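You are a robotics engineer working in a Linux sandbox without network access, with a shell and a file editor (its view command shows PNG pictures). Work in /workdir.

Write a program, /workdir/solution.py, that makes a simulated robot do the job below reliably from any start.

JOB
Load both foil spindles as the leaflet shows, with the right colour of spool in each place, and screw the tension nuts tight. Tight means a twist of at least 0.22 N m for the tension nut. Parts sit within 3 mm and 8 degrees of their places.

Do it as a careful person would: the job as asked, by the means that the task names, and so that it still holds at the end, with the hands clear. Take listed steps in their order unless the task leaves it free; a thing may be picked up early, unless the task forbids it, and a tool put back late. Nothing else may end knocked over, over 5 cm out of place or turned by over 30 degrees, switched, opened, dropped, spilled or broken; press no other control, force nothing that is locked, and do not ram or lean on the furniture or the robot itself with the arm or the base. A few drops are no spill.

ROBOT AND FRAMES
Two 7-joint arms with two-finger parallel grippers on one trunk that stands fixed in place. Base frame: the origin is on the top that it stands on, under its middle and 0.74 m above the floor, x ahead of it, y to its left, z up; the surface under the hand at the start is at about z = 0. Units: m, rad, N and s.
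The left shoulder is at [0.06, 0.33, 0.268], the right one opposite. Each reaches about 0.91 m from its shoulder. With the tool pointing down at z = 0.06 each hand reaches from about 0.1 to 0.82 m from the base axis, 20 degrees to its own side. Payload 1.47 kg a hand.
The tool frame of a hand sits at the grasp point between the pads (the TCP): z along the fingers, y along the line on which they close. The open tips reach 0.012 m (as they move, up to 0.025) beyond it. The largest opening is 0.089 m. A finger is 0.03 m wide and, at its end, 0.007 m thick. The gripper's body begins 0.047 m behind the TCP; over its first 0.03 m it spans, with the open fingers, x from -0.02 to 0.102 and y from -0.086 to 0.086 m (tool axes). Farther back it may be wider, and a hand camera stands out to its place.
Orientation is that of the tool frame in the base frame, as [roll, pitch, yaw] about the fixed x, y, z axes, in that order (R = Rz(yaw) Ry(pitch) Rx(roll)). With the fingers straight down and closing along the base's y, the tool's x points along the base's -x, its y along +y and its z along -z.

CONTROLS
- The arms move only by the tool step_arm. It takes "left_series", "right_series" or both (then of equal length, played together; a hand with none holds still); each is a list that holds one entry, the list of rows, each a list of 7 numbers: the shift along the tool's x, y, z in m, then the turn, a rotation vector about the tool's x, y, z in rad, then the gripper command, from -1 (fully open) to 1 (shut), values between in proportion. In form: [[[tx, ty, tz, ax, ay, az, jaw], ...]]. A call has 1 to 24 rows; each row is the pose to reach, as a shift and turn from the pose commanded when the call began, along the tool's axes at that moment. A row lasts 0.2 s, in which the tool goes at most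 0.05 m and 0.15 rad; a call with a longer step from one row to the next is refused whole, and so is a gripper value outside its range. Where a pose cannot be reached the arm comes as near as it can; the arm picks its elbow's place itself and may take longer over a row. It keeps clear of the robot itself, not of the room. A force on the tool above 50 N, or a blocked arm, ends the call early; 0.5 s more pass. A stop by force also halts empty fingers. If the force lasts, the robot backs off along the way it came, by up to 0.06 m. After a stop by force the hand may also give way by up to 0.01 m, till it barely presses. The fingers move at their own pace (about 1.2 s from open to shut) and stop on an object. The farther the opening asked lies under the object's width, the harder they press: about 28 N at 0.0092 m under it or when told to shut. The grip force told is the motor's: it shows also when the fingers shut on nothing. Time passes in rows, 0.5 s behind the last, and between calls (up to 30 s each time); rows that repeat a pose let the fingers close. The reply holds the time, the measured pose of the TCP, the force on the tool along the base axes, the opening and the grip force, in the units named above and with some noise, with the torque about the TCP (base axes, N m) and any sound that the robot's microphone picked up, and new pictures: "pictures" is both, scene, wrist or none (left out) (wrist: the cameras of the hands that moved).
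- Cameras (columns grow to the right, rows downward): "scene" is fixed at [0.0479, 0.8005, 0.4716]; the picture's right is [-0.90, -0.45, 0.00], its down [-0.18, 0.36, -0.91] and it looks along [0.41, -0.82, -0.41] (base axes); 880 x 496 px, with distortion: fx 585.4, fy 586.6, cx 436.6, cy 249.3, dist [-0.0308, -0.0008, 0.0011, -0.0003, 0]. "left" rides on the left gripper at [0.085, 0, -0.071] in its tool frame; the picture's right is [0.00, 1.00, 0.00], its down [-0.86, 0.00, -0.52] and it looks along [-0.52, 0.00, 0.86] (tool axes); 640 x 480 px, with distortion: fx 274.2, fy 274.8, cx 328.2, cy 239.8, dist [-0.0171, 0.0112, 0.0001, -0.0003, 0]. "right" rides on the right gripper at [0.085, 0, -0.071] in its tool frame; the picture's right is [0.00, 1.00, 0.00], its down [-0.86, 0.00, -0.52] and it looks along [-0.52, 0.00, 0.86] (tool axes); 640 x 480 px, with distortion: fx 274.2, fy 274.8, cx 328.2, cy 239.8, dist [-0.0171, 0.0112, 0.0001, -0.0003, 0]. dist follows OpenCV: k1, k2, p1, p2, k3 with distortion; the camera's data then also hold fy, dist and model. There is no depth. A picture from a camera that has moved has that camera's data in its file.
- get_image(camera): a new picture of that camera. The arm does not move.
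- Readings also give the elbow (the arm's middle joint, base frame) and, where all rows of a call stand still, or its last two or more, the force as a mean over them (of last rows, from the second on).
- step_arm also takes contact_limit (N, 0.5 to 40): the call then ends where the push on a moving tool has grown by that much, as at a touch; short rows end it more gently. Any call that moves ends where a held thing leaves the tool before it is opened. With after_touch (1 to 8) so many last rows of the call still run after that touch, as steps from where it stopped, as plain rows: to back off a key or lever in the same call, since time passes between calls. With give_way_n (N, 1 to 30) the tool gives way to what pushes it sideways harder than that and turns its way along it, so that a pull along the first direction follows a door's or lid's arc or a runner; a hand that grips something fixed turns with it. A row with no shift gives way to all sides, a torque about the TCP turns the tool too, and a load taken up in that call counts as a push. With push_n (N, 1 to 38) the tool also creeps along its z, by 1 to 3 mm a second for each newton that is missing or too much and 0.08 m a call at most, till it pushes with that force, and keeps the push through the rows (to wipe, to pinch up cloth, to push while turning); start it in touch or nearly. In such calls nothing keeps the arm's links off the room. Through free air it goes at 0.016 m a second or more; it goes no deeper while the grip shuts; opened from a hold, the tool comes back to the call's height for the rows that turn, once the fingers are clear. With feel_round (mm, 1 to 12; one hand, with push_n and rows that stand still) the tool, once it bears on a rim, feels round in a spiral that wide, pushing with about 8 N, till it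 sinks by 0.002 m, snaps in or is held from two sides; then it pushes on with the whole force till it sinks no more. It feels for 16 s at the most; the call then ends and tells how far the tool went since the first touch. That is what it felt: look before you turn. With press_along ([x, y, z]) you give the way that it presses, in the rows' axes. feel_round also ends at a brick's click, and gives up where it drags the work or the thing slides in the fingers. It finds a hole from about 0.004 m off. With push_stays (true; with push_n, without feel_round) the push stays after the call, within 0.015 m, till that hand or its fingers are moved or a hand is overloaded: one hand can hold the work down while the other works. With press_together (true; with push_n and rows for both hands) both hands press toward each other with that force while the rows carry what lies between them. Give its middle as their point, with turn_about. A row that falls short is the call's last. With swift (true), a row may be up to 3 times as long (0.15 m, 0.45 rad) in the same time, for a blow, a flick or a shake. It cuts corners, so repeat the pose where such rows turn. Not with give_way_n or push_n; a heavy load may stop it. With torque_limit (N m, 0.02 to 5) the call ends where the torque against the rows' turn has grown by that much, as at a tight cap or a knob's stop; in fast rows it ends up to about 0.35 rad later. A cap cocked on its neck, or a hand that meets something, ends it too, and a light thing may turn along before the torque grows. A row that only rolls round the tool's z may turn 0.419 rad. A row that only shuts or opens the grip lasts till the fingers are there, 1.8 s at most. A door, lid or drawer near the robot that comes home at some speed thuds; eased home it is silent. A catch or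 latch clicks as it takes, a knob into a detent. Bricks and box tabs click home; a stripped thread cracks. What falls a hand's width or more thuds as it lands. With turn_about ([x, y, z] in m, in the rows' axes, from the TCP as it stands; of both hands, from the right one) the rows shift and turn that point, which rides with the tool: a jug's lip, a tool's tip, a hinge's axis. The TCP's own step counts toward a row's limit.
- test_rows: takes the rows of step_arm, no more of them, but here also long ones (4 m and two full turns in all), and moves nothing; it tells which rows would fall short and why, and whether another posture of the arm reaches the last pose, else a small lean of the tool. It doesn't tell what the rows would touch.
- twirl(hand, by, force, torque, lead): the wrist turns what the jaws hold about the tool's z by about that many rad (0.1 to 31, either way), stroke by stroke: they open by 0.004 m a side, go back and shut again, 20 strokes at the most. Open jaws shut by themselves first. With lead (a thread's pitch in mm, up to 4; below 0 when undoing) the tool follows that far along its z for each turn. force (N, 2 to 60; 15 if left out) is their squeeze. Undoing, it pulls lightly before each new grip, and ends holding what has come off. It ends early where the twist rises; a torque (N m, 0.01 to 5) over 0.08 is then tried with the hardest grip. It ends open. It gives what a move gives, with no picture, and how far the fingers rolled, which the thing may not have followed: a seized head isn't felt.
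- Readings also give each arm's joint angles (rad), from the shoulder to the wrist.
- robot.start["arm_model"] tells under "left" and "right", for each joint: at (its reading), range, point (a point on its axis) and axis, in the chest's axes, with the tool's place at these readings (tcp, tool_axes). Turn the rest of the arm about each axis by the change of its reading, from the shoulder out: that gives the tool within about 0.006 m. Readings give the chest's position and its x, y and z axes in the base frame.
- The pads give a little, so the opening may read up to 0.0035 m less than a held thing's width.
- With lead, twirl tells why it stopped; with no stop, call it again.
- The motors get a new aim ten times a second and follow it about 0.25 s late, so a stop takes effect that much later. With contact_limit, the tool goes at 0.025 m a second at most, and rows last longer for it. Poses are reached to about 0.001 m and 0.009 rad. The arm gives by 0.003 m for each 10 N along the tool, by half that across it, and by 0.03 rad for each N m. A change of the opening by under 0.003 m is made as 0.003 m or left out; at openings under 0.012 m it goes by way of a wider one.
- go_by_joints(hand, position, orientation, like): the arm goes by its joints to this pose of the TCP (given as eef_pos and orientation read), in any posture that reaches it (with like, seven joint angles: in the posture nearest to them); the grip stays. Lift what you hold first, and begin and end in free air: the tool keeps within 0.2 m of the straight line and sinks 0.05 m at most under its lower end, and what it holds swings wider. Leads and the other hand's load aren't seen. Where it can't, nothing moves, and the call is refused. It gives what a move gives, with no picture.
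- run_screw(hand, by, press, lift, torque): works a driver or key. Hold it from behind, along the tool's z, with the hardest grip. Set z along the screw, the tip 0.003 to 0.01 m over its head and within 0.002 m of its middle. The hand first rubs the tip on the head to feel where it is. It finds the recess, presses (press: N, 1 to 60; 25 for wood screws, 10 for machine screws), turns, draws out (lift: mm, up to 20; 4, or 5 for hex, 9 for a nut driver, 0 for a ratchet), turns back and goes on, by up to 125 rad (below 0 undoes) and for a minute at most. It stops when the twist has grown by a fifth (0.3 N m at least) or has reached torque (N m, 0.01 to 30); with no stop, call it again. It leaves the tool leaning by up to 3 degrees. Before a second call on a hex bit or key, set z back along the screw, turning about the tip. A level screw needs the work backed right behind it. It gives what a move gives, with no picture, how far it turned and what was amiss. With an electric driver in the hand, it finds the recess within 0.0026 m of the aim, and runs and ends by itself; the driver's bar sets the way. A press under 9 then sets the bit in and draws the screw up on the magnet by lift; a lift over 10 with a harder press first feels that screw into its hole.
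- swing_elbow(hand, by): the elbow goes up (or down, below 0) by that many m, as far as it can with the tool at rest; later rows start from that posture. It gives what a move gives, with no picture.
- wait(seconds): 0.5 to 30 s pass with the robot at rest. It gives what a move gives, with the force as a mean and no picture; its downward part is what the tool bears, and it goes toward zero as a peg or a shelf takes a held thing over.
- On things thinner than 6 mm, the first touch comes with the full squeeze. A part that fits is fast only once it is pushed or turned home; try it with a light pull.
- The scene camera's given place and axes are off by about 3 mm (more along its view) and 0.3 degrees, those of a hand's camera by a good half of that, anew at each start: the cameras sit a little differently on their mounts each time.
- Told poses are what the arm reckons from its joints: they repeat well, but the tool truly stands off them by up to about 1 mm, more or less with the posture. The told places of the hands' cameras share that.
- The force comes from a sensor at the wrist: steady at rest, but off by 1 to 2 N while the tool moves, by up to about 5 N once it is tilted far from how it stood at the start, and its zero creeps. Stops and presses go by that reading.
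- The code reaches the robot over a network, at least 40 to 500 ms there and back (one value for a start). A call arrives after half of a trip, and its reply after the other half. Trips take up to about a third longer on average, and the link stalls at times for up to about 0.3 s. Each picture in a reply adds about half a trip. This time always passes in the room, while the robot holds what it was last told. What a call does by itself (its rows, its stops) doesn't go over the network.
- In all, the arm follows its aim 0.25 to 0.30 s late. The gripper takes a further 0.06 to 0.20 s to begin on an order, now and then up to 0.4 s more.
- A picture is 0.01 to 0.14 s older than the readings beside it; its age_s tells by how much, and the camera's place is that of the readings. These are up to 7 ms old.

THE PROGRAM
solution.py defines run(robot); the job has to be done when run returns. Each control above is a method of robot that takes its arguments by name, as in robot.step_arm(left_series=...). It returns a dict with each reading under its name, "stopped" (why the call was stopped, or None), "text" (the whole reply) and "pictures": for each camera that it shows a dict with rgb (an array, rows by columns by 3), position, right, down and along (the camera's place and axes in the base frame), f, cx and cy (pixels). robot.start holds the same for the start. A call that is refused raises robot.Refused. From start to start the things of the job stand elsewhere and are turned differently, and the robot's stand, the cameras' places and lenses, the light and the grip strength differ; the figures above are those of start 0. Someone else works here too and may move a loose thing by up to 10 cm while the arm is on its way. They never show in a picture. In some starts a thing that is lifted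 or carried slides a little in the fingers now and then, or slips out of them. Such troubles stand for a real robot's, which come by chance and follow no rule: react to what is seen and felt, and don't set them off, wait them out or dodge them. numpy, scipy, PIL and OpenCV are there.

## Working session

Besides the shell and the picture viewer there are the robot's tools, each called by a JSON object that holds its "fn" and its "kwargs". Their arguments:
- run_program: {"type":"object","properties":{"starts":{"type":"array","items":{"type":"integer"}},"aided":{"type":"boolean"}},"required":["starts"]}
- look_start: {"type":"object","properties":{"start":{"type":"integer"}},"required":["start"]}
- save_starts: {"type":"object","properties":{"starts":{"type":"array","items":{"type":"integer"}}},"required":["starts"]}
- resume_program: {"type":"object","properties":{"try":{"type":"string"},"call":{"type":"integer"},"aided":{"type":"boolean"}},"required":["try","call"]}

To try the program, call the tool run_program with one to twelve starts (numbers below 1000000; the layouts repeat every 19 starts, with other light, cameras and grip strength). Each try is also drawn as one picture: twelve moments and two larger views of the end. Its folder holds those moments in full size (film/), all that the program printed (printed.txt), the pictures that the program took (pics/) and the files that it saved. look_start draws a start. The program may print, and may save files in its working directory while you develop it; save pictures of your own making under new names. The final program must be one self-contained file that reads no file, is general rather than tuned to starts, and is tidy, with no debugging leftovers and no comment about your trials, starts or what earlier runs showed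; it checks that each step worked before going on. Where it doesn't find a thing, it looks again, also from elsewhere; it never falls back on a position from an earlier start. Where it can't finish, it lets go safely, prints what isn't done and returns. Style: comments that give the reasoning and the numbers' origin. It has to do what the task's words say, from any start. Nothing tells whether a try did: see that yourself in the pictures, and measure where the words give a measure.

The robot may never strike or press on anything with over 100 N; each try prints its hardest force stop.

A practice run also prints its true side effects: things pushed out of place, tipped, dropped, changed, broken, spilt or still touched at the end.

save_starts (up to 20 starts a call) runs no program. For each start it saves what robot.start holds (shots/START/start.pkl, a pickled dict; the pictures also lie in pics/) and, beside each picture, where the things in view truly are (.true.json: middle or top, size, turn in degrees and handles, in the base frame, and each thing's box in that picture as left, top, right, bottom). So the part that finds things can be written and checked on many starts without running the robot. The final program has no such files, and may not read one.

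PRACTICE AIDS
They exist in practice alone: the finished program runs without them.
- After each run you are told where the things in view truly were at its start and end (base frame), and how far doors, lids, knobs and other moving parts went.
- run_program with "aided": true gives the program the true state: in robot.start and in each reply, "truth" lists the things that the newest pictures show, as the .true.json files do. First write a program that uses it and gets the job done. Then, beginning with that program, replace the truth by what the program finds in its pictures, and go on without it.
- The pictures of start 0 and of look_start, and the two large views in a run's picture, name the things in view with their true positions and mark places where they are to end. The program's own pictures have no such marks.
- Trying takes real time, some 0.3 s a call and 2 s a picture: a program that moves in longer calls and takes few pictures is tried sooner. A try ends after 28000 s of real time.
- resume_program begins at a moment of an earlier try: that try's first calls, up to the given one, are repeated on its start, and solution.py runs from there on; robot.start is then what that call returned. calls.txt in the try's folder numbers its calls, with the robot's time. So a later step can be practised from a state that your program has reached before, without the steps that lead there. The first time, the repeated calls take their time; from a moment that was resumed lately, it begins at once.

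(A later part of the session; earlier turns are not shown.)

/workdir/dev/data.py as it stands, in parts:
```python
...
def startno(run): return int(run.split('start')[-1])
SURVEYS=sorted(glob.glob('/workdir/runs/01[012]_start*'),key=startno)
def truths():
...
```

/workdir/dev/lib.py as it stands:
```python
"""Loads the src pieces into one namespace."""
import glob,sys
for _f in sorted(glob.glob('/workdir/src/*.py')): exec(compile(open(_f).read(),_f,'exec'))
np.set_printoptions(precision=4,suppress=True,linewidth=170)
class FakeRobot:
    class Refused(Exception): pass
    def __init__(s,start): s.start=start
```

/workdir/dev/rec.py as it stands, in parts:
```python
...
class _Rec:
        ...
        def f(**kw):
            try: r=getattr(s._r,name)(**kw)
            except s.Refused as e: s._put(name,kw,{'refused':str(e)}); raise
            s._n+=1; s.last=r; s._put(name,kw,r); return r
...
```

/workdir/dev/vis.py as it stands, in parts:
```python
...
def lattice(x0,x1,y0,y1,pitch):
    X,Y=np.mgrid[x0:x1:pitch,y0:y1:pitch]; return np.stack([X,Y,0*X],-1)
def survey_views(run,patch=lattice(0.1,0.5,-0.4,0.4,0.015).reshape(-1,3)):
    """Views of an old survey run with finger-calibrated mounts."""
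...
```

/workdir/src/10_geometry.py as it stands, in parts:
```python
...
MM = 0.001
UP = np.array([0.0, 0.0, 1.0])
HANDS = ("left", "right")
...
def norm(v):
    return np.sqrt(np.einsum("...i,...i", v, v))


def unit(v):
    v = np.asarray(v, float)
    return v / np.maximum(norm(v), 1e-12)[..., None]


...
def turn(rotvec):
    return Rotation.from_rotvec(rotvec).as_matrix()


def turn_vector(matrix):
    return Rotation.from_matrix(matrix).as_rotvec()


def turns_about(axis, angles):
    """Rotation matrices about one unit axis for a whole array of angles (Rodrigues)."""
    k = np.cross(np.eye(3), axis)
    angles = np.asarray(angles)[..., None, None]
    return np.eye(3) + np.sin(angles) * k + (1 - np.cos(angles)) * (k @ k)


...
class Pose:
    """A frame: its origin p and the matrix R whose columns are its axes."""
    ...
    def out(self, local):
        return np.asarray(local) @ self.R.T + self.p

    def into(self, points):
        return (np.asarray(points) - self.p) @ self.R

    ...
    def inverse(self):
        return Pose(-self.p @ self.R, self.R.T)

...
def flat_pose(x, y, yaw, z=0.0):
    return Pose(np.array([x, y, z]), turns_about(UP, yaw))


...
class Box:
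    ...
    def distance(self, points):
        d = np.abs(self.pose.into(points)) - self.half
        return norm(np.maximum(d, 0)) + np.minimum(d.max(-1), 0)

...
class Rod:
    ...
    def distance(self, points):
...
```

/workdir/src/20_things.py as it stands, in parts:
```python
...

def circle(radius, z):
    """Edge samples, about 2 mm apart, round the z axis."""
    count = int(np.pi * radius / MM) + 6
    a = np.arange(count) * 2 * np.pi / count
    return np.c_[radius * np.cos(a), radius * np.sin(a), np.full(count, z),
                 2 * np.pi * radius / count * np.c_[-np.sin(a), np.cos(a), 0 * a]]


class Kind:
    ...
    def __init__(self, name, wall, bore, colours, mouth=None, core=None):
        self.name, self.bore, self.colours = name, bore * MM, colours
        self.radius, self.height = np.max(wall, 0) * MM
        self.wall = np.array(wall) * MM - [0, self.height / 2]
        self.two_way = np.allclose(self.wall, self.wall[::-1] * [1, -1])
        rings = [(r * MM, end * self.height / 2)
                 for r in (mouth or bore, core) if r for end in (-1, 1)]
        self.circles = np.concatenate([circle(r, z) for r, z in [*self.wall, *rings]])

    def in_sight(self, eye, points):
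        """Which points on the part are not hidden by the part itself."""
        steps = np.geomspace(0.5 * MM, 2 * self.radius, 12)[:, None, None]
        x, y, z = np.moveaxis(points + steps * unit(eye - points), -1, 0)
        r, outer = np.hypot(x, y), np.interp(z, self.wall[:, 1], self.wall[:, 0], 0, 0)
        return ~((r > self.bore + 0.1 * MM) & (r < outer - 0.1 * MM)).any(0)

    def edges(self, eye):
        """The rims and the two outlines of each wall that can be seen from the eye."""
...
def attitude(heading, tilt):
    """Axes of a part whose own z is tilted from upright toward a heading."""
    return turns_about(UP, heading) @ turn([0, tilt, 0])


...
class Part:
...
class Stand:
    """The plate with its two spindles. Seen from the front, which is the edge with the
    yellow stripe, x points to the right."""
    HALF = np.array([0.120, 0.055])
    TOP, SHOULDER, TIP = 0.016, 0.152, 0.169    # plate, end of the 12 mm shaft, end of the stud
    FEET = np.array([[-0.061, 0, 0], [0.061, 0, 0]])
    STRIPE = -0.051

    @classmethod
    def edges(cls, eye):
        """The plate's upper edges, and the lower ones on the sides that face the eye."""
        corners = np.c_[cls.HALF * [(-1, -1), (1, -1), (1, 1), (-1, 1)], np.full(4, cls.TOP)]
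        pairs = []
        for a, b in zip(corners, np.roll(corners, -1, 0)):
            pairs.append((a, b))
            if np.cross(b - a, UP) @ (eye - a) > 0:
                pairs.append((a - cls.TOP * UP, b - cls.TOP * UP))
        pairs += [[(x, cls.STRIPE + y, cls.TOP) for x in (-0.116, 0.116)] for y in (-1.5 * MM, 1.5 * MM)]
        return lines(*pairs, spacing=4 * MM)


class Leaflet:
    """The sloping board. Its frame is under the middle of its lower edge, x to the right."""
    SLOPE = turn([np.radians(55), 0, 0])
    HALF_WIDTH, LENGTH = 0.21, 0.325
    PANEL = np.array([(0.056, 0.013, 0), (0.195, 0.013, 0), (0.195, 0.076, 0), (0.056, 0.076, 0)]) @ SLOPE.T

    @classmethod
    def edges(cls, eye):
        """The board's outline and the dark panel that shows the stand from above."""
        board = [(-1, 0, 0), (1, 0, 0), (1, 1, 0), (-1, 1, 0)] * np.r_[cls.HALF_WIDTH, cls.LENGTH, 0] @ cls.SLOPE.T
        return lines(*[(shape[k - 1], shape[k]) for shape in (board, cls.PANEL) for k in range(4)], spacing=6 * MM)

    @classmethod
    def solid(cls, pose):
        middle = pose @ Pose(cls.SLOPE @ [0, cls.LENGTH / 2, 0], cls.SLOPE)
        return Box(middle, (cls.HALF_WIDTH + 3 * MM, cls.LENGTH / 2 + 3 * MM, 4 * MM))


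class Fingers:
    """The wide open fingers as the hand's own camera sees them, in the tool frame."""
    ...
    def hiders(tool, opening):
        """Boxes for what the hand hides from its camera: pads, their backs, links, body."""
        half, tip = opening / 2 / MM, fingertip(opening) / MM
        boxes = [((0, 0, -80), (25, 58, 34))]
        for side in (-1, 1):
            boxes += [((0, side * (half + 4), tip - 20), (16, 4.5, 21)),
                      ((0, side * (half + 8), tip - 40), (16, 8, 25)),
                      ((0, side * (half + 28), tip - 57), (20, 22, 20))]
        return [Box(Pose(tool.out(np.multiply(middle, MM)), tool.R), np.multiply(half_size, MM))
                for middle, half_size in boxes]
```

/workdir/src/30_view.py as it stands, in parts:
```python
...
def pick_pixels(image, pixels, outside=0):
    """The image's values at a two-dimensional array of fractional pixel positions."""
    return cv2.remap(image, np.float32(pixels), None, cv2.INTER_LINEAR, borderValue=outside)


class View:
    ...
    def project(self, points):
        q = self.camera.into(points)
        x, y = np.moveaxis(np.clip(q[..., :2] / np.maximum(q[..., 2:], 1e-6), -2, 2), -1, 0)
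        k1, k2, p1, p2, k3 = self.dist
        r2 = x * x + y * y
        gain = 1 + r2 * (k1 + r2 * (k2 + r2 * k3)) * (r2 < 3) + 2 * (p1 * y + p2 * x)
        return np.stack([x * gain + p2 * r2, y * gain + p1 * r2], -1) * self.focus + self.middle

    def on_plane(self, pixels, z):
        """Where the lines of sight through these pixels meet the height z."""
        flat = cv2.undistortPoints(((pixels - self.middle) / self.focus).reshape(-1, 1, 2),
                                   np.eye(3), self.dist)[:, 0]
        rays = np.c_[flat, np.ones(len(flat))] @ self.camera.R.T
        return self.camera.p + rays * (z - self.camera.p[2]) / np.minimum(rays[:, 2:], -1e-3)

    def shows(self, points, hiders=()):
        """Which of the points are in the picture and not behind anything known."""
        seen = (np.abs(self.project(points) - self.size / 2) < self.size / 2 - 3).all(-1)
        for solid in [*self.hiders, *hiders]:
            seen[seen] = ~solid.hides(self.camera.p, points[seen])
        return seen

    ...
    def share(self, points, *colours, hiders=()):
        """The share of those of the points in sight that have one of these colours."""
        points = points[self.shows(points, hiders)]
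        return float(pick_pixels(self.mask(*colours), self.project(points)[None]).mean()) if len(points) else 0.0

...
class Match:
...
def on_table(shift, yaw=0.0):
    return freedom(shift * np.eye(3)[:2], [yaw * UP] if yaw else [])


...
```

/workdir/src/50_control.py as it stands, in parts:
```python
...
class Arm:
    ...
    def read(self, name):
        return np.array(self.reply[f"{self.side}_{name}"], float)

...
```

View /workdir/dev/a.png

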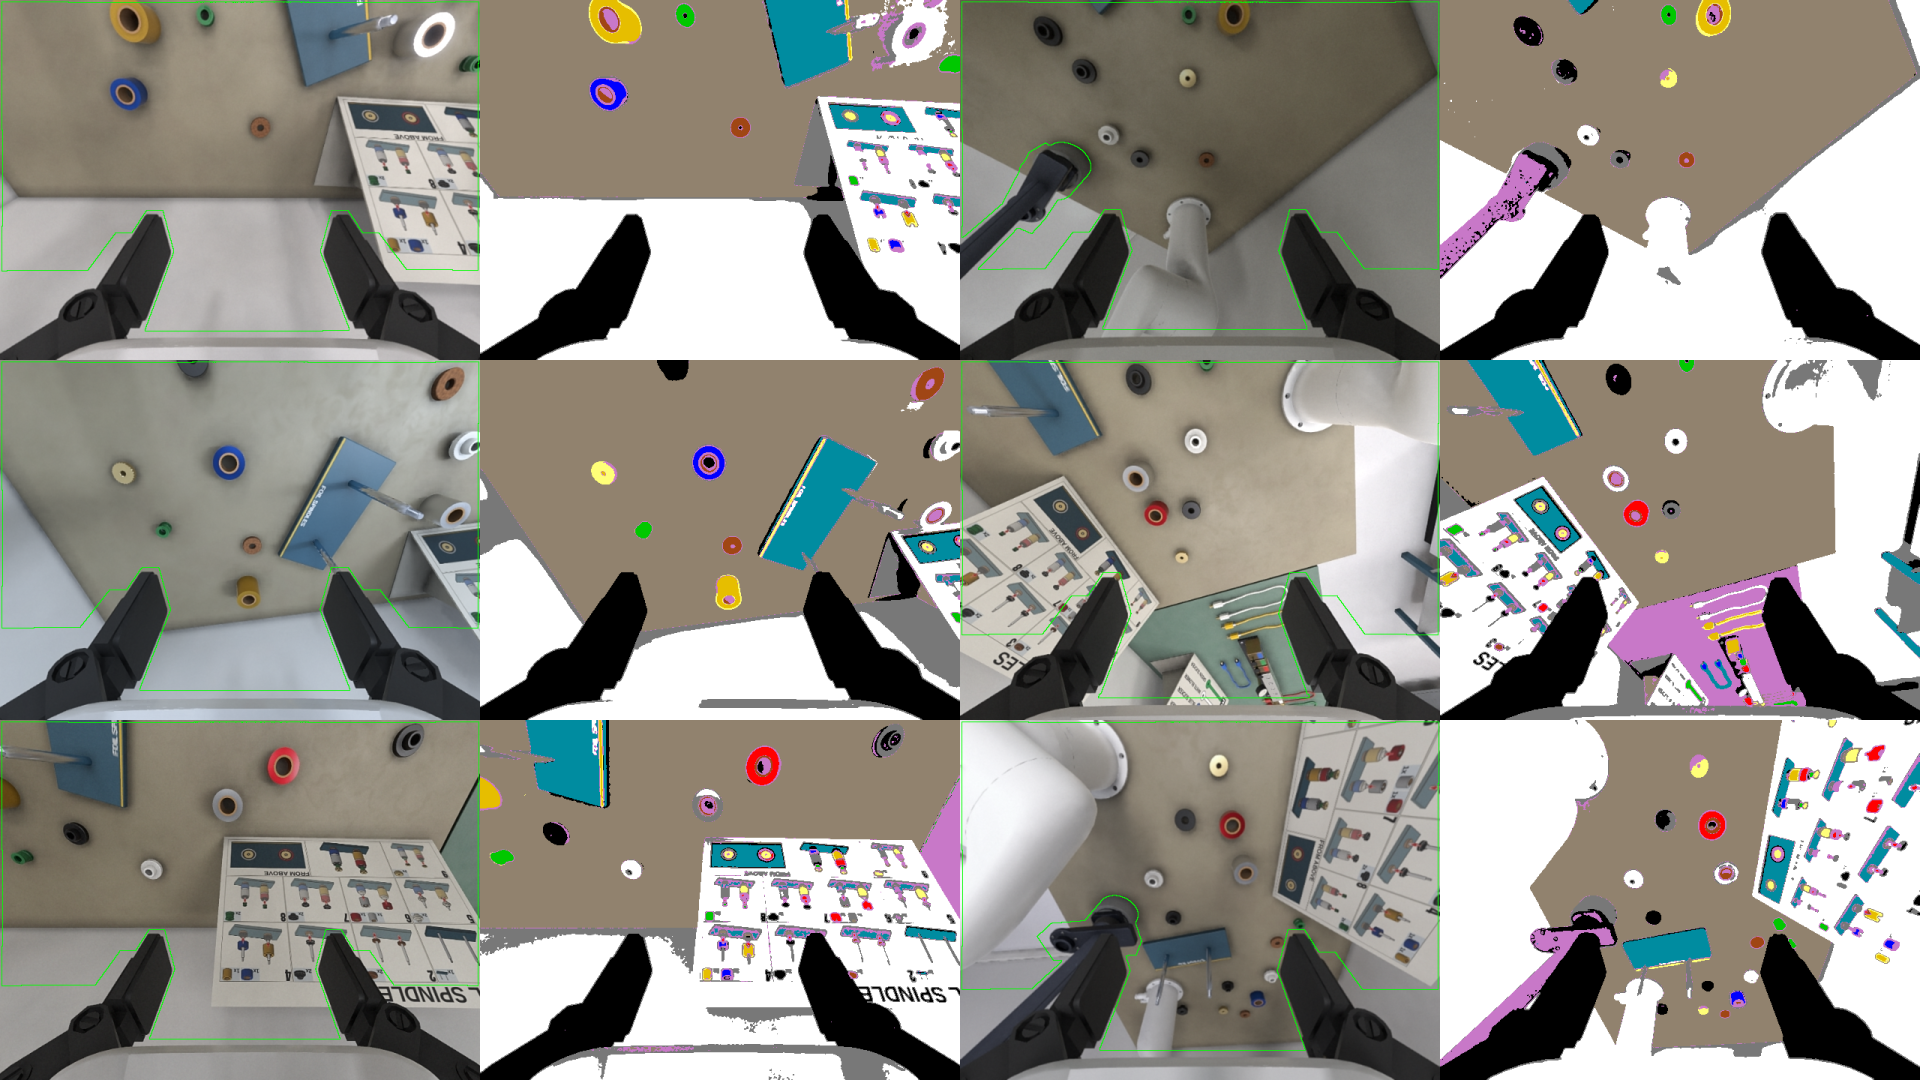

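```bash
cd /workdir && python3 - <<'EOF'
p='src/20_things.py'; s=open(p).read()
s=s.replace('''def circle(radius, z):''','''def lattice(x0, x1, y0, y1, pitch, z=0.0):
    x, y = np.mgrid[x0:x1 + 1e-9:pitch, y0:y1 + 1e-9:pitch]
    return np.stack([x, y, np.full_like(x, z)], -1)


def circle(radius, z):''')
s=s.replace('''        self.circles = np.concatenate([circle(r, z) for r, z in [*self.wall, *rings]])
''','''        self.circles = np.concatenate([circle(r, z) for r, z in [*self.wall, *rings]])
        section = np.array([rings[-2], *self.wall, rings[-1]])
        self.skin = np.concatenate([circle(r, z)[:, :3] for r, z in (section[1:] + section[:-1]) / 2])
''')
s=s.replace('''    STRIPE = -0.051
''','''    STRIPE = -0.051
    TEAL_MIDDLE = TOP * UP
    PATCHES = ((lattice(-0.11, 0.11, -0.03, 0.05, 0.02, TOP), ("teal",)),
               (lattice(-0.11, 0.11, STRIPE, STRIPE, 0.01, TOP), ("gold", "brass", "table")),
               (lattice(-0.035, 0.035, -0.042, -0.042, 0.005, TOP), ("white",)),     # the label
               (lattice(-0.11, 0.11, -0.075, -0.075, 0.02), ("table",)),
               (lattice(-0.11, 0.11, 0.075, 0.075, 0.02), ("table",)))
''')
s=s.replace('''0.076, 0)]) @ SLOPE.T
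''','''0.076, 0)]) @ SLOPE.T
    TEAL_MIDDLE = PANEL.mean(0)
    PATCHES = ((lattice(0.065, 0.19, 0.021, 0.07, 0.012) @ SLOPE.T, ("teal",)),
               (lattice(-0.2, 0.05, 0.008, 0.008, 0.01) @ SLOPE.T, ("white", "grey")),
               (lattice(-0.2, 0.2, 0.09, 0.3, 0.04) @ SLOPE.T, ("white", "grey")),
               (lattice(-0.2, 0.2, -0.015, -0.015, 0.02), ("table",)))
''')
s=s.replace("((0, side * (half + 28), tip - 57), (20, 22, 20))]","((0, side * (half + 14), tip - 60), (20, 14, 22))]")
open(p,'w').write(s)
EOF
cat > src/35_find.py <<'EOF'
# --------------------------------------------------------------------------------------
# Finding things in a picture
# --------------------------------------------------------------------------------------

class Table:
    """The table top, as the rectangle round all that has been seen of it."""
    PITCH = 0.008

    def __init__(self):
        self.cells = lattice(-1, 1, -1, 1, self.PITCH)
        self.bare, self.seen = (np.zeros(self.cells.shape[:2], np.uint8) for _ in range(2))
        self.box = None

    def add(self, view):
        cells = self.cells.reshape(-1, 3)
        seen = view.shows(cells) & (unit(cells - view.camera.p)[:, 2] < -0.35)
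        seen = seen.reshape(self.seen.shape)
        bare = np.uint8(seen & (pick_pixels(view.mask("table"), view.project(self.cells)) > 0.9))
        # Specks, and the thin fringe where a wall takes on the table's colour, don't count.
        self.bare |= cv2.morphologyEx(bare, cv2.MORPH_OPEN, np.ones((5, 5)))
        self.seen |= seen
        count, labels, stats, _ = cv2.connectedComponentsWithStats(self.bare)
        if count < 2:
            return
        top = labels == 1 + stats[1:, cv2.CC_STAT_AREA].argmax()
        rim = self.cells[top & (cv2.dilate(np.uint8(self.seen & ~top), None) > 0)]

        def extent(points, yaw):
            return np.sort(flat_pose(0, 0, yaw).into(points)[:, :2], 0)[[4, -5]]

        def on_sides(yaw):
            local = flat_pose(0, 0, yaw).into(rim)[:, None, :2]
            return np.exp(-((local - extent(rim, yaw)) / 0.01) ** 2).sum()

        yaw = max(np.radians(np.arange(-45, 45, 0.5)), key=on_sides) if len(rim) > 20 else 0.0
        low, high = extent(self.cells[top], yaw)
        middle = flat_pose(0, 0, yaw) @ flat_pose(*(low + high) / 2, 0)
        self.box = Box(middle, np.r_[(high - low) / 2, 9])


def locate(view, shape, hiders=()):
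    """Find the stand or the leaflet: each has a teal rectangle. Every teal blob is tried
    for it at every yaw, by the colours that must lie round it, and the best is fitted."""
    count, labels, stats, _ = cv2.connectedComponentsWithStats(
        cv2.morphologyEx(np.uint8(view.mask("teal")), cv2.MORPH_OPEN, None))
    yaws = turns_about(UP, np.radians(np.arange(0, 360, 3)))
    best, pose = 0.45, None
    for label in range(1, count):
        if stats[label, cv2.CC_STAT_AREA] < 150:
            continue
        blob = view.on_plane(np.argwhere(labels == label)[::3, ::-1], shape.TEAL_MIDDLE[2])
        middle = np.r_[cv2.minAreaRect(np.float32(blob[:, :2]))[0], shape.TEAL_MIDDLE[2]]
        origins, shares = middle - yaws @ shape.TEAL_MIDDLE, []
        for patch, colours in shape.PATCHES:
            points = patch.reshape(-1, 3) @ yaws.transpose(0, 2, 1) + origins[:, None]
            seen = view.shows(points.reshape(-1, 3), hiders).reshape(points.shape[:2])
            hits = pick_pixels(view.mask(*colours), view.project(points))
            shares.append(((hits * seen).sum(1) + 0.3) / (seen.sum(1) + 1))
        scores = np.prod(shares, 0) ** (1 / len(shares))
        if scores.max() > best:
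            best, pose = scores.max(), Pose(origins[scores.argmax()], yaws[scores.argmax()])
    match = fit(view, shape, pose, on_table(0.015, 0.07), hiders) if pose else Match(None)
    match.colour = best
    return match


def fit_part(view, kind, pose, ways, hiders=()):
    """Fit a part, and lower its score where too little of it has the right colour."""
    match = fit(view, kind, pose, ways, hiders)
    skin = kind.skin[kind.in_sight(match.pose.into(view.camera.p), kind.skin)]
    match.colour = view.share(match.pose.out(skin), *kind.colours, hiders=hiders)
    match.score *= min(1.0, match.colour / 0.4)
    return match


def colour_spots(view, kind, table, hiders):
    """Places on the table where a part-sized patch has this kind's colour."""
    pitch, (hx, hy, _) = 0.004, table.half
    cells = table.pose.out(lattice(-hx, hx, -hy, hy, pitch, 0.7 * kind.height))
    mask = pick_pixels(view.mask(*kind.colours), view.project(cells))
    size = kind.radius / pitch
    spots = cv2.GaussianBlur(mask, (0, 0), 0.7 * size) - cv2.GaussianBlur(mask, (0, 0), 1.6 * size)
    peaks = cells[(spots > 0.13) & (spots == cv2.dilate(spots, np.ones((int(size) * 2 + 1,) * 2)))]
    return peaks[view.shows(peaks, hiders) & (table.distance(peaks) < -0.01)]


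EOF
cd dev && sed -i '/^def lattice/,+1d' vis.py && cat > t9.py <<'EOF'
from vis import *
from data import *
import time,pickle
T=truths(); W={}
for r in SURVEYS:
    V=survey_views(r); tb=Table(); t0=time.time(); lay=startno(r)%19
    def ext(): b=tb.box; c=b.pose.p@b.pose.R; return '%.1f x %.3f %.3f y %.3f %.3f'%(np.degrees(turn_vector(b.pose.R)[2]),c[0]-b.half[0],c[0]+b.half[0],c[1]-b.half[1],c[1]+b.half[1])
    for v in V:
        if v.k==0: tb.add(v)
    e0=ext()
    for v in V:
        if v.k: tb.add(v)
    t1=time.time(); print(startno(r),lay,e0,'|',ext(),(2*tb.box.half[:2]).round(3))
    W[r]=[tb.box]
    for shape,nm in ((Stand,'stand'),(Leaflet,'leaflet')):
        M=[locate(v,shape) for v in V]; b=max(M,key=lambda m:m.score*m.seen**.5); W[r].append(b.pose)
        tr=[t for t in T[lay] if nm in t['name']]
        c=b.pose.out([0,0.0965*(nm=='leaflet'),0])
        print('   ',nm,c[:2].round(4),'%.1f'%np.degrees(turn_vector(b.pose.R)[2]),((c-tr[0]['centre'])[:2]*1e3).round(1) if tr else '',' '.join('[%.2f %.2f %.2f %.1f %.1f]'%(m.colour,m.score,m.seen,norm(m.pose.p-b.pose.p)*1e3,np.degrees(turn_vector(m.pose.R.T@b.pose.R)[2])) for m in M if m.pose and (m is b or norm(m.pose.p-b.pose.p)>0.005 or m.score<0.4 or abs(turn_vector(m.pose.R.T@b.pose.R)[2])>0.03)),sum(m.score>0.4 for m in M))
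print(t1-t0,time.time()-t1); pickle.dump({r:[(w[0].pose.p,w[0].pose.R,w[0].half)]+[(p.p,p.R) for p in w[1:]] for r,w in W.items()},open('worlds.pkl','wb'))
EOF
python3 t9.py
```

```text
20 1 8.0 x 0.186 0.998 y -0.656 0.886 | 0.0 x -0.192 1.000 y -0.592 1.000 [1.192 1.592]
    stand [0.2187 0.0668] -158.7 [-0.3  1.8] [0.52 0.17 1.00 3.2 11.4] [0.65 0.58 0.99 0.0 0.0] [0.63 0.51 0.82 7.4 0.2] [0.54 0.04 0.61 69.7 -56.1] [0.78 0.41 0.57 5.4 -5.9] [0.52 0.11 0.74 35.8 -22.9] [0.46 0.06 1.00 16.8 -28.9] 3
    leaflet [0.4742 0.3325] -92.9 [1.2 7.5] [0.89 0.49 0.50 9.1 0.5] [0.88 0.54 0.51 5.3 0.2] [0.91 0.54 0.65 11.4 0.1] [0.60 0.36 0.32 25.0 0.1] [0.50 0.13 0.53 488.7 -126.8] [0.87 0.59 0.56 0.0 0.0] 5
21 2 1.0 x 0.192 0.740 y -0.652 0.560 | 0.0 x -0.048 0.744 y -0.640 0.576 [0.792 1.216]
    stand [ 0.4443 -0.0344] -86.2 [0.3 0.6] [0.49 0.30 0.92 6.9 7.4] [0.50 0.33 1.00 3.7 5.1] [0.61 0.56 1.00 0.0 0.0] 4
    leaflet [0.6312 0.3089] -91.1  [0.90 0.61 0.59 0.0 0.0] [0.64 0.07 0.20 813.4 151.4] [0.87 0.69 0.42 10.5 0.2] [0.76 0.60 0.35 13.3 -0.6] [0.65 0.10 0.19 1014.3 119.7] 5
22 3 0.0 x 0.264 0.640 y -0.744 0.424 | 0.0 x -0.152 0.640 y -0.744 0.472 [0.792 1.216]
    stand [ 0.1625 -0.1452] 7.0 [-4.5 -1.2] [0.58 0.11 0.39 72.9 94.5] [0.54 0.14 0.39 9.2 -14.3] [0.48 0.02 0.53 112.0 132.4] [0.54 0.54 1.00 0.0 0.0] 3
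    leaflet [0.5141 0.2144] -94.9  [0.82 0.47 0.62 5.9 -0.1] [0.54 0.28 0.31 317.7 77.8] [0.89 0.54 0.56 0.0 0.0] [0.60 0.13 0.44 31.8 11.8] [0.58 -0.00 0.87 567.6 -153.4] [0.75 0.40 0.61 5.5 -0.3] 5
23 4 0.0 x 0.224 0.696 y -0.688 0.488 | 0.0 x -0.096 0.696 y -0.688 0.520 [0.792 1.208]
    stand [ 0.195  -0.0908] 57.6  [0.52 0.01 0.54 84.2 119.9] [0.53 0.02 0.61 48.9 48.4] [0.53 0.16 1.00 8.9 14.0] [0.50 0.00 0.67 78.6 45.5] [0.63 0.65 0.95 0.0 0.0] [0.58 0.37 1.00 5.9 4.8] [0.55 0.34 0.50 406.2 147.3] 2
    leaflet [0.5842 0.233 ] -89.9  [0.91 0.70 0.65 0.0 0.0] [0.64 0.06 0.34 857.5 148.0] [0.86 0.64 0.45 11.0 0.1] [0.89 0.65 0.47 8.4 0.1] [0.54 0.04 0.88 547.2 -157.2] [0.64 0.57 0.39 16.5 -5.7] 6
24 5 0.0 x 0.240 0.688 y -0.488 0.720 | 0.0 x -0.096 0.696 y -0.488 0.720 [0.792 1.208]
    stand [0.4383 0.101 ] 166.1 [-1.7  2. ] [0.51 0.50 0.98 0.0 0.0] [0.58 0.17 0.59 217.6 -96.8] [0.59 0.12 0.50 65.7 81.5] [0.57 0.25 1.00 13.8 8.1] [0.54 0.11 0.99 11.9 15.1] [0.50 0.08 1.00 9.6 22.1] [0.47 0.11 1.00 13.1 17.1] 1
    leaflet [0.539  0.4631] -90.3 [1.  4.1] [0.89 0.41 0.81 5.6 0.8] [0.55 0.12 0.31 41.5 14.1] [0.89 0.68 0.52 0.0 0.0] [0.84 0.40 0.48 5.9 0.8] [0.52 0.06 0.74 329.4 67.4] [0.60 0.21 0.35 692.7 -35.2] 3
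25 6 0.0 x 0.200 0.688 y -0.688 0.520 | 0.0 x -0.096 0.696 y -0.696 0.520 [0.792 1.216]
    stand [0.5352 0.1196] -89.9 [ 17.2 265.6] [0.49 0.34 1.00 0.0 0.0] [0.58 -0.01 0.71 229.8 -59.2] [0.49 0.13 1.00 270.0 -165.8] 0
    leaflet [0.5854 0.2309] -90.2 [ 1.4 -1.1] [0.90 0.59 0.72 0.0 0.0] [0.63 0.14 0.24 905.0 146.7] [0.84 0.63 0.41 8.5 -0.3] [0.69 0.11 0.56 262.9 4.7] 5
26 7 0.0 x 0.224 0.696 y -0.688 0.448 | 0.0 x -0.096 0.696 y -0.696 0.520 [0.792 1.216]
    stand [ 0.5173 -0.1438] 57.5 [-8.7  0.2] [0.48 0.10 1.00 6.7 4.8] [0.57 -0.03 0.59 52.0 114.7] [0.55 0.16 1.00 0.0 0.0] [0.46 0.07 0.92 1.8 14.3] [0.55 0.16 1.00 4.7 0.3] 0
    leaflet [0.5561 0.2515] -86.6  [0.89 0.55 0.70 0.0 0.0] [0.89 0.54 0.69 5.1 -0.2] [0.63 0.08 0.25 835.4 152.3] [0.86 0.55 0.45 9.9 -0.3] [0.88 0.60 0.48 7.4 -0.5] [0.70 0.06 0.52 125.3 42.8] 5
27 8 0.0 x 0.232 0.744 y -0.744 0.464 | 0.0 x -0.048 0.744 y -0.744 0.472 [0.792 1.216]
    stand [ 0.4913 -0.1692] 146.2  [0.59 0.31 1.00 6.0 5.1] [0.62 0.50 0.97 0.0 0.0] [0.60 0.05 0.71 74.5 82.6] [0.50 0.09 1.00 4.1 15.5] [0.48 0.04 0.51 80.3 50.8] [0.50 0.11 1.00 4.3 15.8] 1
    leaflet [0.6109 0.221 ] -85.9  [0.88 0.54 0.70 9.7 0.1] [0.88 0.51 0.70 9.5 -0.2] [0.61 0.09 0.29 913.3 155.0] [0.90 0.65 0.51 9.1 0.2] [0.89 0.70 0.47 0.0 0.0] [0.67 0.57 0.39 10.3 -3.9] 6
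28 9 1.0 x 0.247 0.741 y -0.548 0.664 | 0.0 x -0.040 0.744 y -0.536 0.672 [0.784 1.208]
    stand [0.4703 0.0011] -28.3  [0.63 0.62 1.00 0.0 0.0] [0.49 0.03 0.63 428.1 -57.3] [0.51 0.16 1.00 11.3 -14.5] [0.56 -0.01 0.48 71.4 -132.3] 5
    leaflet [0.6366 0.3864] -89.7  [0.87 0.62 0.69 0.0 0.0] [0.61 0.13 0.63 768.5 142.0] [0.55 0.03 0.52 283.8 7.3] [0.54 0.47 0.34 10.3 0.4] [0.47 0.17 0.22 49.1 14.3] 4
29 10 -45.0 x -0.164 0.549 y -0.113 0.673 | -45.0 x -0.249 0.549 y -0.543 0.673 [0.798 1.216]
    stand [ 0.2297 -0.1291] -137.6 [-1.3 -0.1] [0.65 0.10 0.52 24.4 -29.0] [0.58 0.38 0.66 44.4 1.1] [0.47 0.35 1.00 1.5 4.8] [0.73 0.45 0.57 6.5 -4.2] [0.69 0.61 1.00 0.0 0.0] [0.55 0.47 1.00 2.8 2.6] [0.55 0.48 1.00 3.0 -3.1] 4
    leaflet [0.6138 0.0077] -134.0 [ 3.8 -4.3] [0.90 0.66 0.62 0.0 0.0] [0.55 0.11 0.48 712.3 159.8] [0.81 0.42 0.65 10.0 -0.3] [0.84 0.43 0.71 9.9 -0.3] [0.53 0.08 0.91 482.6 175.7] [0.69 0.39 0.68 27.9 -0.4] 5
30 11 0.0 x 0.232 0.744 y -0.536 0.672 | 0.0 x -0.048 0.744 y -0.536 0.672 [0.792 1.208]
    stand [0.4308 0.107 ] -93.9 [ 1.8 -0. ] [0.57 0.57 1.00 0.0 0.0] [0.52 0.16 1.00 3.0 14.6] [0.51 -0.03 0.52 84.5 -112.1] [0.54 0.42 1.00 2.5 2.8] 5
    leaflet [0.6336 0.402 ] -91.7  [0.89 0.61 0.67 5.8 0.2] [0.90 0.66 0.69 0.0 0.0] [0.58 0.09 0.29 142.4 23.3] [0.82 0.60 0.38 9.5 0.1] [0.53 0.02 0.56 222.6 48.8] [0.47 0.01 0.53 211.7 43.1] 4
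31 12 0.0 x 0.200 0.744 y -0.536 0.672 | 0.0 x -0.040 0.752 y -0.536 0.672 [0.792 1.208]
    stand [0.4836 0.0467] -163.9  [0.52 0.26 1.00 3.8 5.0] [0.56 0.28 0.98 5.2 6.5] [0.47 0.18 1.00 8.0 9.9] [0.55 0.26 1.00 6.4 4.6] [0.59 0.43 1.00 0.0 0.0] 1
    leaflet [0.6298 0.3953] -89.0  [0.91 0.68 0.69 0.0 0.0] [0.62 0.10 0.62 698.4 143.0] [0.61 0.47 0.36 7.6 1.0] [0.59 0.00 0.00 184.1 79.0] [0.50 0.03 0.07 1057.8 132.6] 4
32 13 0.0 x 0.232 0.744 y -0.736 0.472 | 0.0 x -0.040 0.744 y -0.736 0.472 [0.784 1.208]
    stand [ 0.5451 -0.1479] 18.2  [0.52 -0.06 0.48 13.7 94.3] [0.54 0.31 0.90 5.5 8.0] [0.64 0.62 1.00 0.0 0.0] 2
    leaflet [0.6372 0.19  ] -89.8  [0.88 0.53 0.66 9.3 -0.3] [0.63 0.01 0.20 903.1 153.8] [0.91 0.67 0.52 8.7 0.3] [0.89 0.75 0.47 0.0 0.0] 6
33 14 1.0 x 0.227 0.689 y -0.603 0.611 | 0.0 x -0.096 0.696 y -0.592 0.624 [0.792 1.216]
    stand [0.4557 0.0305] 177.5  [0.52 0.28 1.00 6.4 8.2] [0.56 0.30 1.00 3.6 6.3] [0.49 0.17 1.00 11.7 15.7] [0.50 0.60 1.00 0.0 0.0] [0.46 0.36 1.00 3.2 -4.0] [0.47 0.14 1.00 13.3 15.3] 1
    leaflet [0.5805 0.3396] -88.3  [0.91 0.67 0.58 0.0 0.0] [0.61 0.04 0.22 773.6 153.6] [0.91 0.71 0.45 7.2 0.0] [0.61 0.18 0.37 35.5 10.6] [0.57 0.15 0.37 621.6 172.9] 4
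34 15 0.0 x 0.224 0.744 y -0.736 0.472 | 0.0 x -0.048 0.752 y -0.736 0.472 [0.8   1.208]
    stand [ 0.3305 -0.1714] 163.9  [0.57 0.37 0.69 55.3 0.6] [0.56 0.35 0.83 3.7 5.0] [0.46 0.24 0.87 1.4 12.6] [0.60 0.42 0.90 7.1 3.3] [0.63 0.58 1.00 5.8 1.5] [0.66 0.66 0.82 0.0 0.0] [0.59 0.43 1.00 6.3 2.3] 4
    leaflet [0.6142 0.2261] -90.9  [0.54 0.03 0.21 824.3 152.7] [0.90 0.66 0.50 0.0 0.0] [0.86 0.64 0.47 14.8 -0.3] [0.84 0.67 0.46 11.2 -1.0] [0.48 0.03 0.73 565.3 -125.9] [0.64 0.60 0.34 16.9 -6.8] 6
35 16 0.0 x 0.224 0.744 y -0.632 0.568 | 0.0 x -0.048 0.744 y -0.640 0.568 [0.792 1.208]
    stand [ 0.4518 -0.0329] -89.8 [-1.2  2.1] [0.58 0.33 0.93 4.9 6.6] [0.57 0.62 1.00 0.0 0.0] [0.51 0.21 1.00 4.0 10.9] 4
    leaflet [0.6316 0.2831] -89.9  [0.87 0.63 0.63 0.0 0.0] [0.50 0.12 0.63 776.8 139.9] [0.87 0.70 0.39 10.1 -0.1] [0.75 0.52 0.41 11.6 -3.5] [0.67 0.04 0.16 1020.5 123.2] 5
36 17 0.0 x 0.248 0.696 y -0.688 0.512 | 0.0 x -0.096 0.696 y -0.696 0.528 [0.792 1.224]
    stand [ 0.196  -0.1708] -0.7 [-2.   1.2] [0.61 0.15 0.43 68.9 89.0] [0.49 -0.04 0.48 52.8 -70.4] [0.50 0.21 0.71 435.9 95.9] [0.60 0.62 1.00 0.0 0.0] 3
    leaflet [0.545  0.2455] -89.0  [0.84 0.50 0.63 7.5 -0.1] [0.88 0.45 0.78 8.8 -0.3] [0.64 0.08 0.28 874.6 150.0] [0.89 0.59 0.52 0.0 0.0] [0.61 0.01 0.51 98.7 39.5] [0.89 0.53 0.50 5.9 -0.2] [0.62 0.01 0.91 603.7 -139.9] [0.71 0.08 0.67 138.5 47.8] 4
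37 18 -0.5 x 0.266 0.745 y -0.522 0.677 | 0.0 x -0.048 0.744 y -0.536 0.672 [0.792 1.208]
    stand [0.4371 0.0737] -91.7  [0.71 0.46 0.65 16.5 -0.3] [0.59 0.61 1.00 0.0 0.0] [0.51 0.46 1.00 3.3 1.8] [0.53 0.24 1.00 5.5 9.0] [0.59 0.55 0.90 7.5 1.5] 5
    leaflet [0.6361 0.3856] -89.9  [0.58 0.12 0.63 780.1 138.0] [0.87 0.68 0.68 0.0 0.0] [0.90 0.64 0.43 7.2 0.1] [0.62 0.00 0.57 188.4 75.3] [0.50 -0.01 0.63 236.5 54.4] 4
38 0 0.0 x 0.280 0.688 y -0.680 0.520 | 0.0 x -0.096 0.696 y -0.688 0.520 [0.792 1.208]
    stand [ 0.4449 -0.1265] -81.1  [0.77 0.60 1.00 0.0 0.0] [0.58 0.32 0.87 11.7 8.6] [0.47 0.15 1.00 5.3 15.4] [0.49 0.00 0.54 87.1 114.6] [0.51 0.25 1.00 2.1 8.4] 3
    leaflet [0.5733 0.2445] -88.9  [0.64 -0.02 0.19 829.6 154.0] [0.90 0.63 0.51 0.0 0.0] [0.87 0.65 0.42 8.3 -0.1] [0.88 0.59 0.50 7.1 -0.5] [0.68 0.01 0.53 119.7 46.4] 5
39 1 0.0 x 0.232 0.592 y -0.592 0.112 | 0.0 x -0.192 0.592 y -0.592 0.624 [0.784 1.216]
    stand [0.221  0.0645] -158.9 [ 2.  -0.5] [0.50 0.19 0.62 48.6 6.8] [0.57 0.53 0.81 7.8 -0.4] [0.63 0.54 0.97 0.0 0.0] [0.49 0.16 1.00 4.0 11.3] [0.46 0.02 0.53 61.2 -79.5] [0.72 0.48 0.57 3.9 -3.2] [0.48 0.19 0.71 31.5 -13.5] [0.49 0.09 1.00 13.2 -18.1] 3
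    leaflet [0.4773 0.3229] -92.8 [ 4.3 -2.1] [0.88 0.36 0.83 2.7 -0.1] [0.91 0.55 0.62 0.0 0.0] [0.88 0.51 0.50 10.8 -0.0] [0.79 0.43 0.47 8.5 0.2] [0.61 0.33 0.34 17.6 0.1] [0.49 0.12 0.53 477.3 -126.1] [0.86 0.56 0.55 6.1 0.4] 5
41 3 0.0 x 0.280 0.640 y -0.704 0.416 | 0.0 x -0.144 0.648 y -0.744 0.472 [0.792 1.216]
    stand [ 0.1657 -0.1451] 7.2 [-1.3 -1.1] [0.58 0.08 0.39 75.5 99.0] [0.46 0.09 0.38 6.4 -17.9] [0.51 0.03 0.50 117.3 140.8] [0.59 0.59 0.79 0.0 0.0] [0.50 0.20 0.91 368.0 -27.0] 2
    leaflet [0.5149 0.2122] -94.6  [0.83 0.50 0.59 6.9 -0.0] [0.88 0.41 0.81 6.6 -0.2] [0.54 0.29 0.32 318.2 77.8] [0.89 0.56 0.56 0.0 0.0] [0.62 0.41 0.36 11.5 -0.1] [0.90 0.49 0.51 8.1 -0.2] [0.57 -0.00 0.87 559.7 -151.2] [0.73 0.32 0.61 8.1 -0.1] 5
43 5 0.0 x 0.184 0.688 y -0.488 0.720 | 0.0 x -0.096 0.696 y -0.488 0.720 [0.792 1.208]
    stand [0.4378 0.0995] 166.4 [-2.2  0.5] [0.58 0.18 0.63 213.9 -103.0] [0.57 0.24 0.43 62.8 89.6] [0.49 0.12 1.00 9.5 19.5] [0.56 0.68 1.00 0.0 0.0] [0.49 0.13 0.55 223.8 -106.6] [0.45 0.06 1.00 12.3 28.2] 1
    leaflet [0.5406 0.4557] -91.1 [ 2.6 -3.3] [0.90 0.73 0.54 0.0 0.0] [0.57 0.34 0.29 11.8 1.5] [0.92 0.52 0.51 7.6 0.1] [0.90 0.66 0.54 6.3 -0.4] [0.90 0.62 0.46 11.3 -0.2] [0.60 0.03 0.60 165.9 65.0] [0.57 0.23 0.32 677.3 -36.0] 4
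44 6 0.5 x 0.219 0.693 y -0.694 0.356 | 0.0 x -0.096 0.696 y -0.696 0.520 [0.792 1.216]
    stand [0.5331 0.1386] -90.3 [ 15.1 284.6] [0.51 0.32 1.00 0.0 0.0] [0.47 0.07 0.91 287.1 -154.0] [0.56 -0.02 0.73 241.4 -66.2] [0.49 0.15 1.00 287.4 -168.2] [0.57 0.32 0.48 5.3 -0.3] 0
    leaflet [0.5866 0.2305] -90.3 [ 2.6 -1.5] [0.89 0.69 0.54 0.0 0.0] [0.89 0.46 0.73 5.3 -0.3] [0.64 0.08 0.29 912.5 148.8] [0.85 0.61 0.45 9.0 -0.4] [0.66 0.12 0.52 265.3 4.6] 5
48 10 -45.0 x -0.147 0.543 y -0.113 0.673 | -45.0 x -0.249 0.549 y -0.537 0.673 [0.798 1.211]
    stand [ 0.2318 -0.1267] -137.7 [0.8 2.3] [0.59 0.06 0.40 74.2 -15.1] [0.58 0.37 0.65 40.5 1.6] [0.64 0.14 0.44 62.1 -89.6] [0.58 0.64 1.00 0.0 0.0] [0.55 0.42 1.00 4.7 -2.7] 4
    leaflet [0.6116 0.0077] -134.0 [ 1.6 -4.3] [0.90 0.69 0.61 0.0 0.0] [0.53 0.13 0.44 700.5 162.9] [0.79 0.31 0.73 9.8 0.1] [0.84 0.38 0.72 10.8 0.0] [0.53 0.09 0.91 480.4 175.9] [0.75 0.26 0.69 7.3 0.1] 3
49 11 -1.0 x 0.377 0.746 y -0.525 0.201 | 0.0 x -0.048 0.744 y -0.544 0.672 [0.792 1.216]
    stand [0.4282 0.1106] -93.7 [-0.8  3.6] [0.86 0.65 0.76 0.0 0.0] [0.49 -0.02 0.60 89.8 -118.5] [0.51 0.24 1.00 11.0 9.4] [0.61 0.56 0.88 6.4 1.7] 4
    leaflet [0.6299 0.3983] -91.3  [0.61 0.09 0.28 147.1 23.8] [0.91 0.67 0.66 0.0 0.0] [0.58 0.14 0.34 33.5 12.8] [0.52 0.01 0.16 184.1 84.0] [0.56 0.01 0.63 238.2 61.0] 3
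54 16 0.0 x 0.200 0.744 y -0.640 0.568 | 0.0 x -0.048 0.744 y -0.640 0.568 [0.792 1.208]
    stand [ 0.4525 -0.0343] -90.0 [-0.5  0.7] [0.55 0.34 0.93 6.3 7.7] [0.60 0.64 1.00 0.0 0.0] [0.52 0.14 1.00 7.9 16.9] 4
    leaflet [0.6328 0.2847] -89.7  [0.86 0.61 0.65 0.0 0.0] [0.86 0.53 0.57 7.1 -0.1] [0.61 -0.00 0.21 893.4 157.5] [0.87 0.72 0.39 7.8 0.1] [0.76 0.51 0.41 8.6 -3.6] [0.65 0.13 0.13 1018.2 118.8] 5
0.5502278804779053 1.4401395320892334
```

```bash
cd /workdir/dev && cat >> vis.py <<'EOF'
def true_parts(lay):
    out=[]; n={'wide foil spool':[GOLD,SILVER],'narrow foil spool':[RED,BLUE]}
    for t in data.truths()[lay]:
        k={'brake disc':[DISC],'end cone':[CONE],'double cone':[DOUBLE],'tension spring':[SPRING],'tension nut':[NUT],**n}.get(t['name'])
        if k: out.append(Part(k[0],Pose(np.array(t['centre']),attitude(0,np.radians(t['tilt'])))))
    return out
EOF
cat > t10.py <<'EOF'
from vis import *
from data import *
from scipy.optimize import least_squares
R0=turn(turn_vector(np.array([[0,1,0],[-0.8556,0,-0.5176],[-0.5176,0,0.8556]]).T)); A=[]
for r in SURVEYS:
    P=true_parts(startno(r)%19)
    if not P: continue
    V=survey_views(r)
    for side in HANDS:
        obs=[]
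        for v in V:
            if v.side!=side: continue
            for p in P:
                m=fit(v,p.kind,p.pose,on_table(0.012))
                if m.seen>0.95 and m.score>0.35: obs.append((v,p.pose.p,v.project(m.pose.p)))
        v0=obs[0][0]; M=v0.tool.inverse()@v0.camera; F=Fingers.edges(None)[::12,:3]; fpx=v0.project(v0.tool.out(F))
        def proj(x,pt):
            q=Pose(M.p+x[:3]*MM,M.R@turn(x[3:6]*1e-3)).into(pt); px=v0.project(v0.camera.out(q))
            return (px-v0.middle)*(1+x[6]*1e-2)+v0.middle+x[7:9]
        pts=np.array([v.tool.into(p) for v,p,_ in obs]); px=np.array([o[2] for o in obs])
        def res(x,w): return np.r_[(proj(x,pts)-px).ravel(),(proj(x,F)-fpx).ravel(),x[6:]*w]
        a=least_squares(res,np.zeros(9),args=(100,),loss='soft_l1',f_scale=0.5); b=least_squares(res,np.zeros(9),args=(0.01,),loss='soft_l1',f_scale=0.5)
        n=2*len(obs); md=lambda f:np.median(np.abs(f[:n]))*1.48
        print(startno(r),side[0],len(obs),'%.2f'%md(res(np.zeros(9),0)),a.x[:6].round(1),'%.2f'%md(a.fun),b.x.round(1),'%.2f'%md(b.fun)); A.append(np.r_[a.x[:6],b.x])
A=np.array(A); print(A.mean(0).round(2)); print(A.std(0).round(2))
EOF
python3 t10.py
```

```text
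20 l 31 1.81 [ 0.  -1.   0.1 -0.5  7.7 -1. ] 0.39 [ 0.  -1.  -0.  -0.9  7.6 -1.   0.1 -0.   0.2] 0.35
20 r 29 0.83 [ 0.2  0.2  0.2 -2.1 -2.1 -1.5] 0.37 [ 0.1  0.2  0.2 -3.  -2.  -1.5 -0.   0.   0.3] 0.38
21 l 30 0.75 [ 0.1  0.   0.3 -2.6 -0.1  0.1] 0.56 [ 0.5  0.1 -0.4 -0.4 -1.8  0.1  0.6 -0.4 -0.4] 0.38
21 r 37 0.76 [ 0.   0.3  0.3 -2.  -1.9  0.6] 0.89 [ 0.7  0.3 -0.9  4.8 -3.5  0.4  0.9 -0.5 -1.8] 0.54
22 l 27 1.38 [ 0.3 -0.4  0.4 -3.7  3.6  0.8] 0.28 [ 0.3 -0.4  0.2 -4.   1.1  0.8  0.2 -0.8  0.1] 0.24
22 r 38 1.49 [ 0.   0.1 -0.  -0.  -0.4  0.1] 1.51 [-0.5  0.2  1.  -4.8 -1.1  0.  -0.9  0.1  1.1] 1.39
24 l 38 0.76 [ 0.2  0.1  0.3 -2.8 -0.5  1.1] 0.61 [ 0.6  0.1 -0.3  3.2 -3.3  1.1  0.4 -0.9 -1.7] 0.55
24 r 33 0.68 [ 0.  -0.4  0.2 -1.   3.1 -0.1] 0.34 [ 0.1 -0.4 -0.  -2.5  2.5 -0.1  0.1 -0.2  0.6] 0.26
25 l 36 0.84 [ 0.1  0.3  0.1 -1.6 -1.7  2.3] 0.74 [ 0.1  0.3  0.2 -1.6 -5.2  2.8 -0.1 -1.2 -0.1] 0.58
25 r 40 1.42 [ 0.2 -0.4  0.4 -3.7  3.6  1.5] 0.35 [ 0.5 -0.4  0.  -0.8  1.7  1.2  0.3 -0.7 -0.8] 0.32
26 l 32 0.76 [ 0.1 -0.3  0.1 -1.   1.9 -0.5] 0.64 [ 0.2 -0.3 -0.1 -0.9 -1.3 -0.1  0.1 -1.1  0. ] 0.45
26 r 38 0.94 [ 0.2  0.2  0.1 -1.9 -2.3 -1.4] 0.47 [ 0.2  0.3  0.2 -0.2 -0.9 -1.3 -0.   0.6 -0.7] 0.46
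29 l 28 0.39 [-0.1  0.1 -0.   0.5 -0.3  2.3] 0.26 [ 0.1  0.2 -0.3  2.3 -4.7  2.3  0.2 -1.3 -0.4] 0.27
29 r 28 0.71 [ 0.2  0.2  0.3 -3.1 -1.3  2.1] 0.33 [ 0.3  0.2  0.2 -2.5 -3.   2.   0.  -0.7 -0.2] 0.31
30 l 36 1.04 [-0.1  0.3 -0.1  1.2 -2.   2.1] 0.74 [-0.1  0.3 -0.1 -2.9 -6.3  2.2  0.  -1.6  1.2] 0.78
30 r 35 0.97 [ 0.2  0.2  0.4 -3.7 -0.7  3.4] 0.33 [ 0.3  0.2  0.2 -4.4 -2.6  3.2  0.2 -0.6  0.2] 0.26
35 l 37 1.21 [ 0.3 -0.2  0.5 -4.9  1.  -0.4] 0.35 [ 0.5 -0.1  0.2 -3.   0.8 -0.4  0.2 -0.  -0.6] 0.26
35 r 38 1.54 [ 0.1  0.8  0.3 -2.6 -6.6 -0. ] 0.44 [ 0.3  0.8  0.1 -1.2 -7.1 -0.1  0.2 -0.2 -0.4] 0.39
36 l 33 0.45 [-0.   0.3  0.1 -0.9 -1.4  3.1] 0.31 [ 0.2  0.3 -0.2 -0.8 -4.8  2.9  0.3 -1.1  0.1] 0.20
36 r 38 1.39 [-0.3 -0.5 -0.2  2.5  4.4  1. ] 0.47 [ 0.  -0.5 -0.6  5.1  3.   1.   0.4 -0.5 -0.7] 0.53
39 l 35 0.81 [-0.  -0.  -0.1  0.5  1.   2.2] 0.68 [-0.  -0.1 -0.  -0.  -1.7  2.  -0.  -1.   0.1] 0.68
39 r 29 1.37 [ 0.3 -0.8  0.1 -2.3  4.8 -4.4] 0.88 [-0.1 -1.   1.2 -1.3 11.7 -5.2 -1.   1.8 -0.8] 0.83
41 l 27 0.60 [-0.1 -0.3  0.   0.3  2.9  1.4] 0.40 [-0.  -0.3 -0.2 -2.5  1.8  1.3  0.2 -0.3  1.1] 0.35
41 r 37 1.23 [ 0.2 -0.4  0.3 -2.9  3.4  1.2] 0.39 [ 0.4 -0.4  0.  -1.   0.8  1.   0.2 -0.9 -0.5] 0.33
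43 l 41 0.65 [ 0.  -0.3  0.1 -0.7  2.   0.1] 0.46 [ 0.2 -0.3 -0.2  2.1  0.5  0.   0.2 -0.5 -0.8] 0.42
43 r 35 1.03 [ 0.3  0.2  0.5 -4.5 -1.   2. ] 0.26 [ 0.4  0.2  0.3 -4.6 -2.9  2.   0.1 -0.7  0.1] 0.25
44 l 29 0.47 [ 0.1 -0.1  0.1 -1.3  1.   0.4] 0.27 [ 0.1 -0.1  0.  -1.9 -0.3  0.4  0.1 -0.4  0.2] 0.24
44 r 41 0.76 [ 0.  -0.4  0.1 -1.   3.5  0.2] 0.40 [ 0.2 -0.5 -0.1  1.2  1.  -0.1  0.1 -0.9 -0.6] 0.30
48 l 28 0.83 [ 0.2 -0.1  0.3 -3.5  0.5 -0.5] 0.25 [ 0.5 -0.1 -0.1  0.2 -0.5 -0.4  0.3 -0.3 -1. ] 0.21
48 r 25 1.16 [ 0.2 -0.4  0.4 -3.6  2.7 -0.4] 0.25 [ 0.3 -0.4  0.2 -4.5  1.3 -0.4  0.1 -0.5  0.4] 0.20
49 l 32 1.62 [ 0.3 -0.4  0.4 -4.2  3.5  2.4] 0.43 [ 0.3 -0.3  0.3 -6.6  1.2  2.3  0.1 -0.7  0.8] 0.42
49 r 30 1.57 [ 0.2 -0.5  0.3 -3.2  4.6  1.2] 0.60 [ 0.6 -0.4 -0.2  0.8 -2.8  2.   0.4 -2.1 -1.2] 0.45
54 l 39 0.52 [ 0.1  0.2  0.2 -1.8 -1.   1.4] 0.32 [ 0.2  0.2  0.  -0.9 -2.4  1.4  0.1 -0.5 -0.3] 0.30
54 r 38 0.77 [ 0.   0.3  0.2 -1.5 -2.6 -0.6] 0.32 [ 0.2  0.3 -0.2 -0.7 -3.  -0.6  0.3 -0.1 -0.2] 0.28
[ 0.11 -0.09  0.19 -1.87  0.87  0.65  0.22 -0.09  0.02 -1.13 -0.78  0.62  0.13 -0.54 -0.19]
[0.13 0.38 0.16 1.71 2.83 1.52 0.24 0.39 0.37 2.61 3.64 1.6  0.32 0.65 0.71]
```

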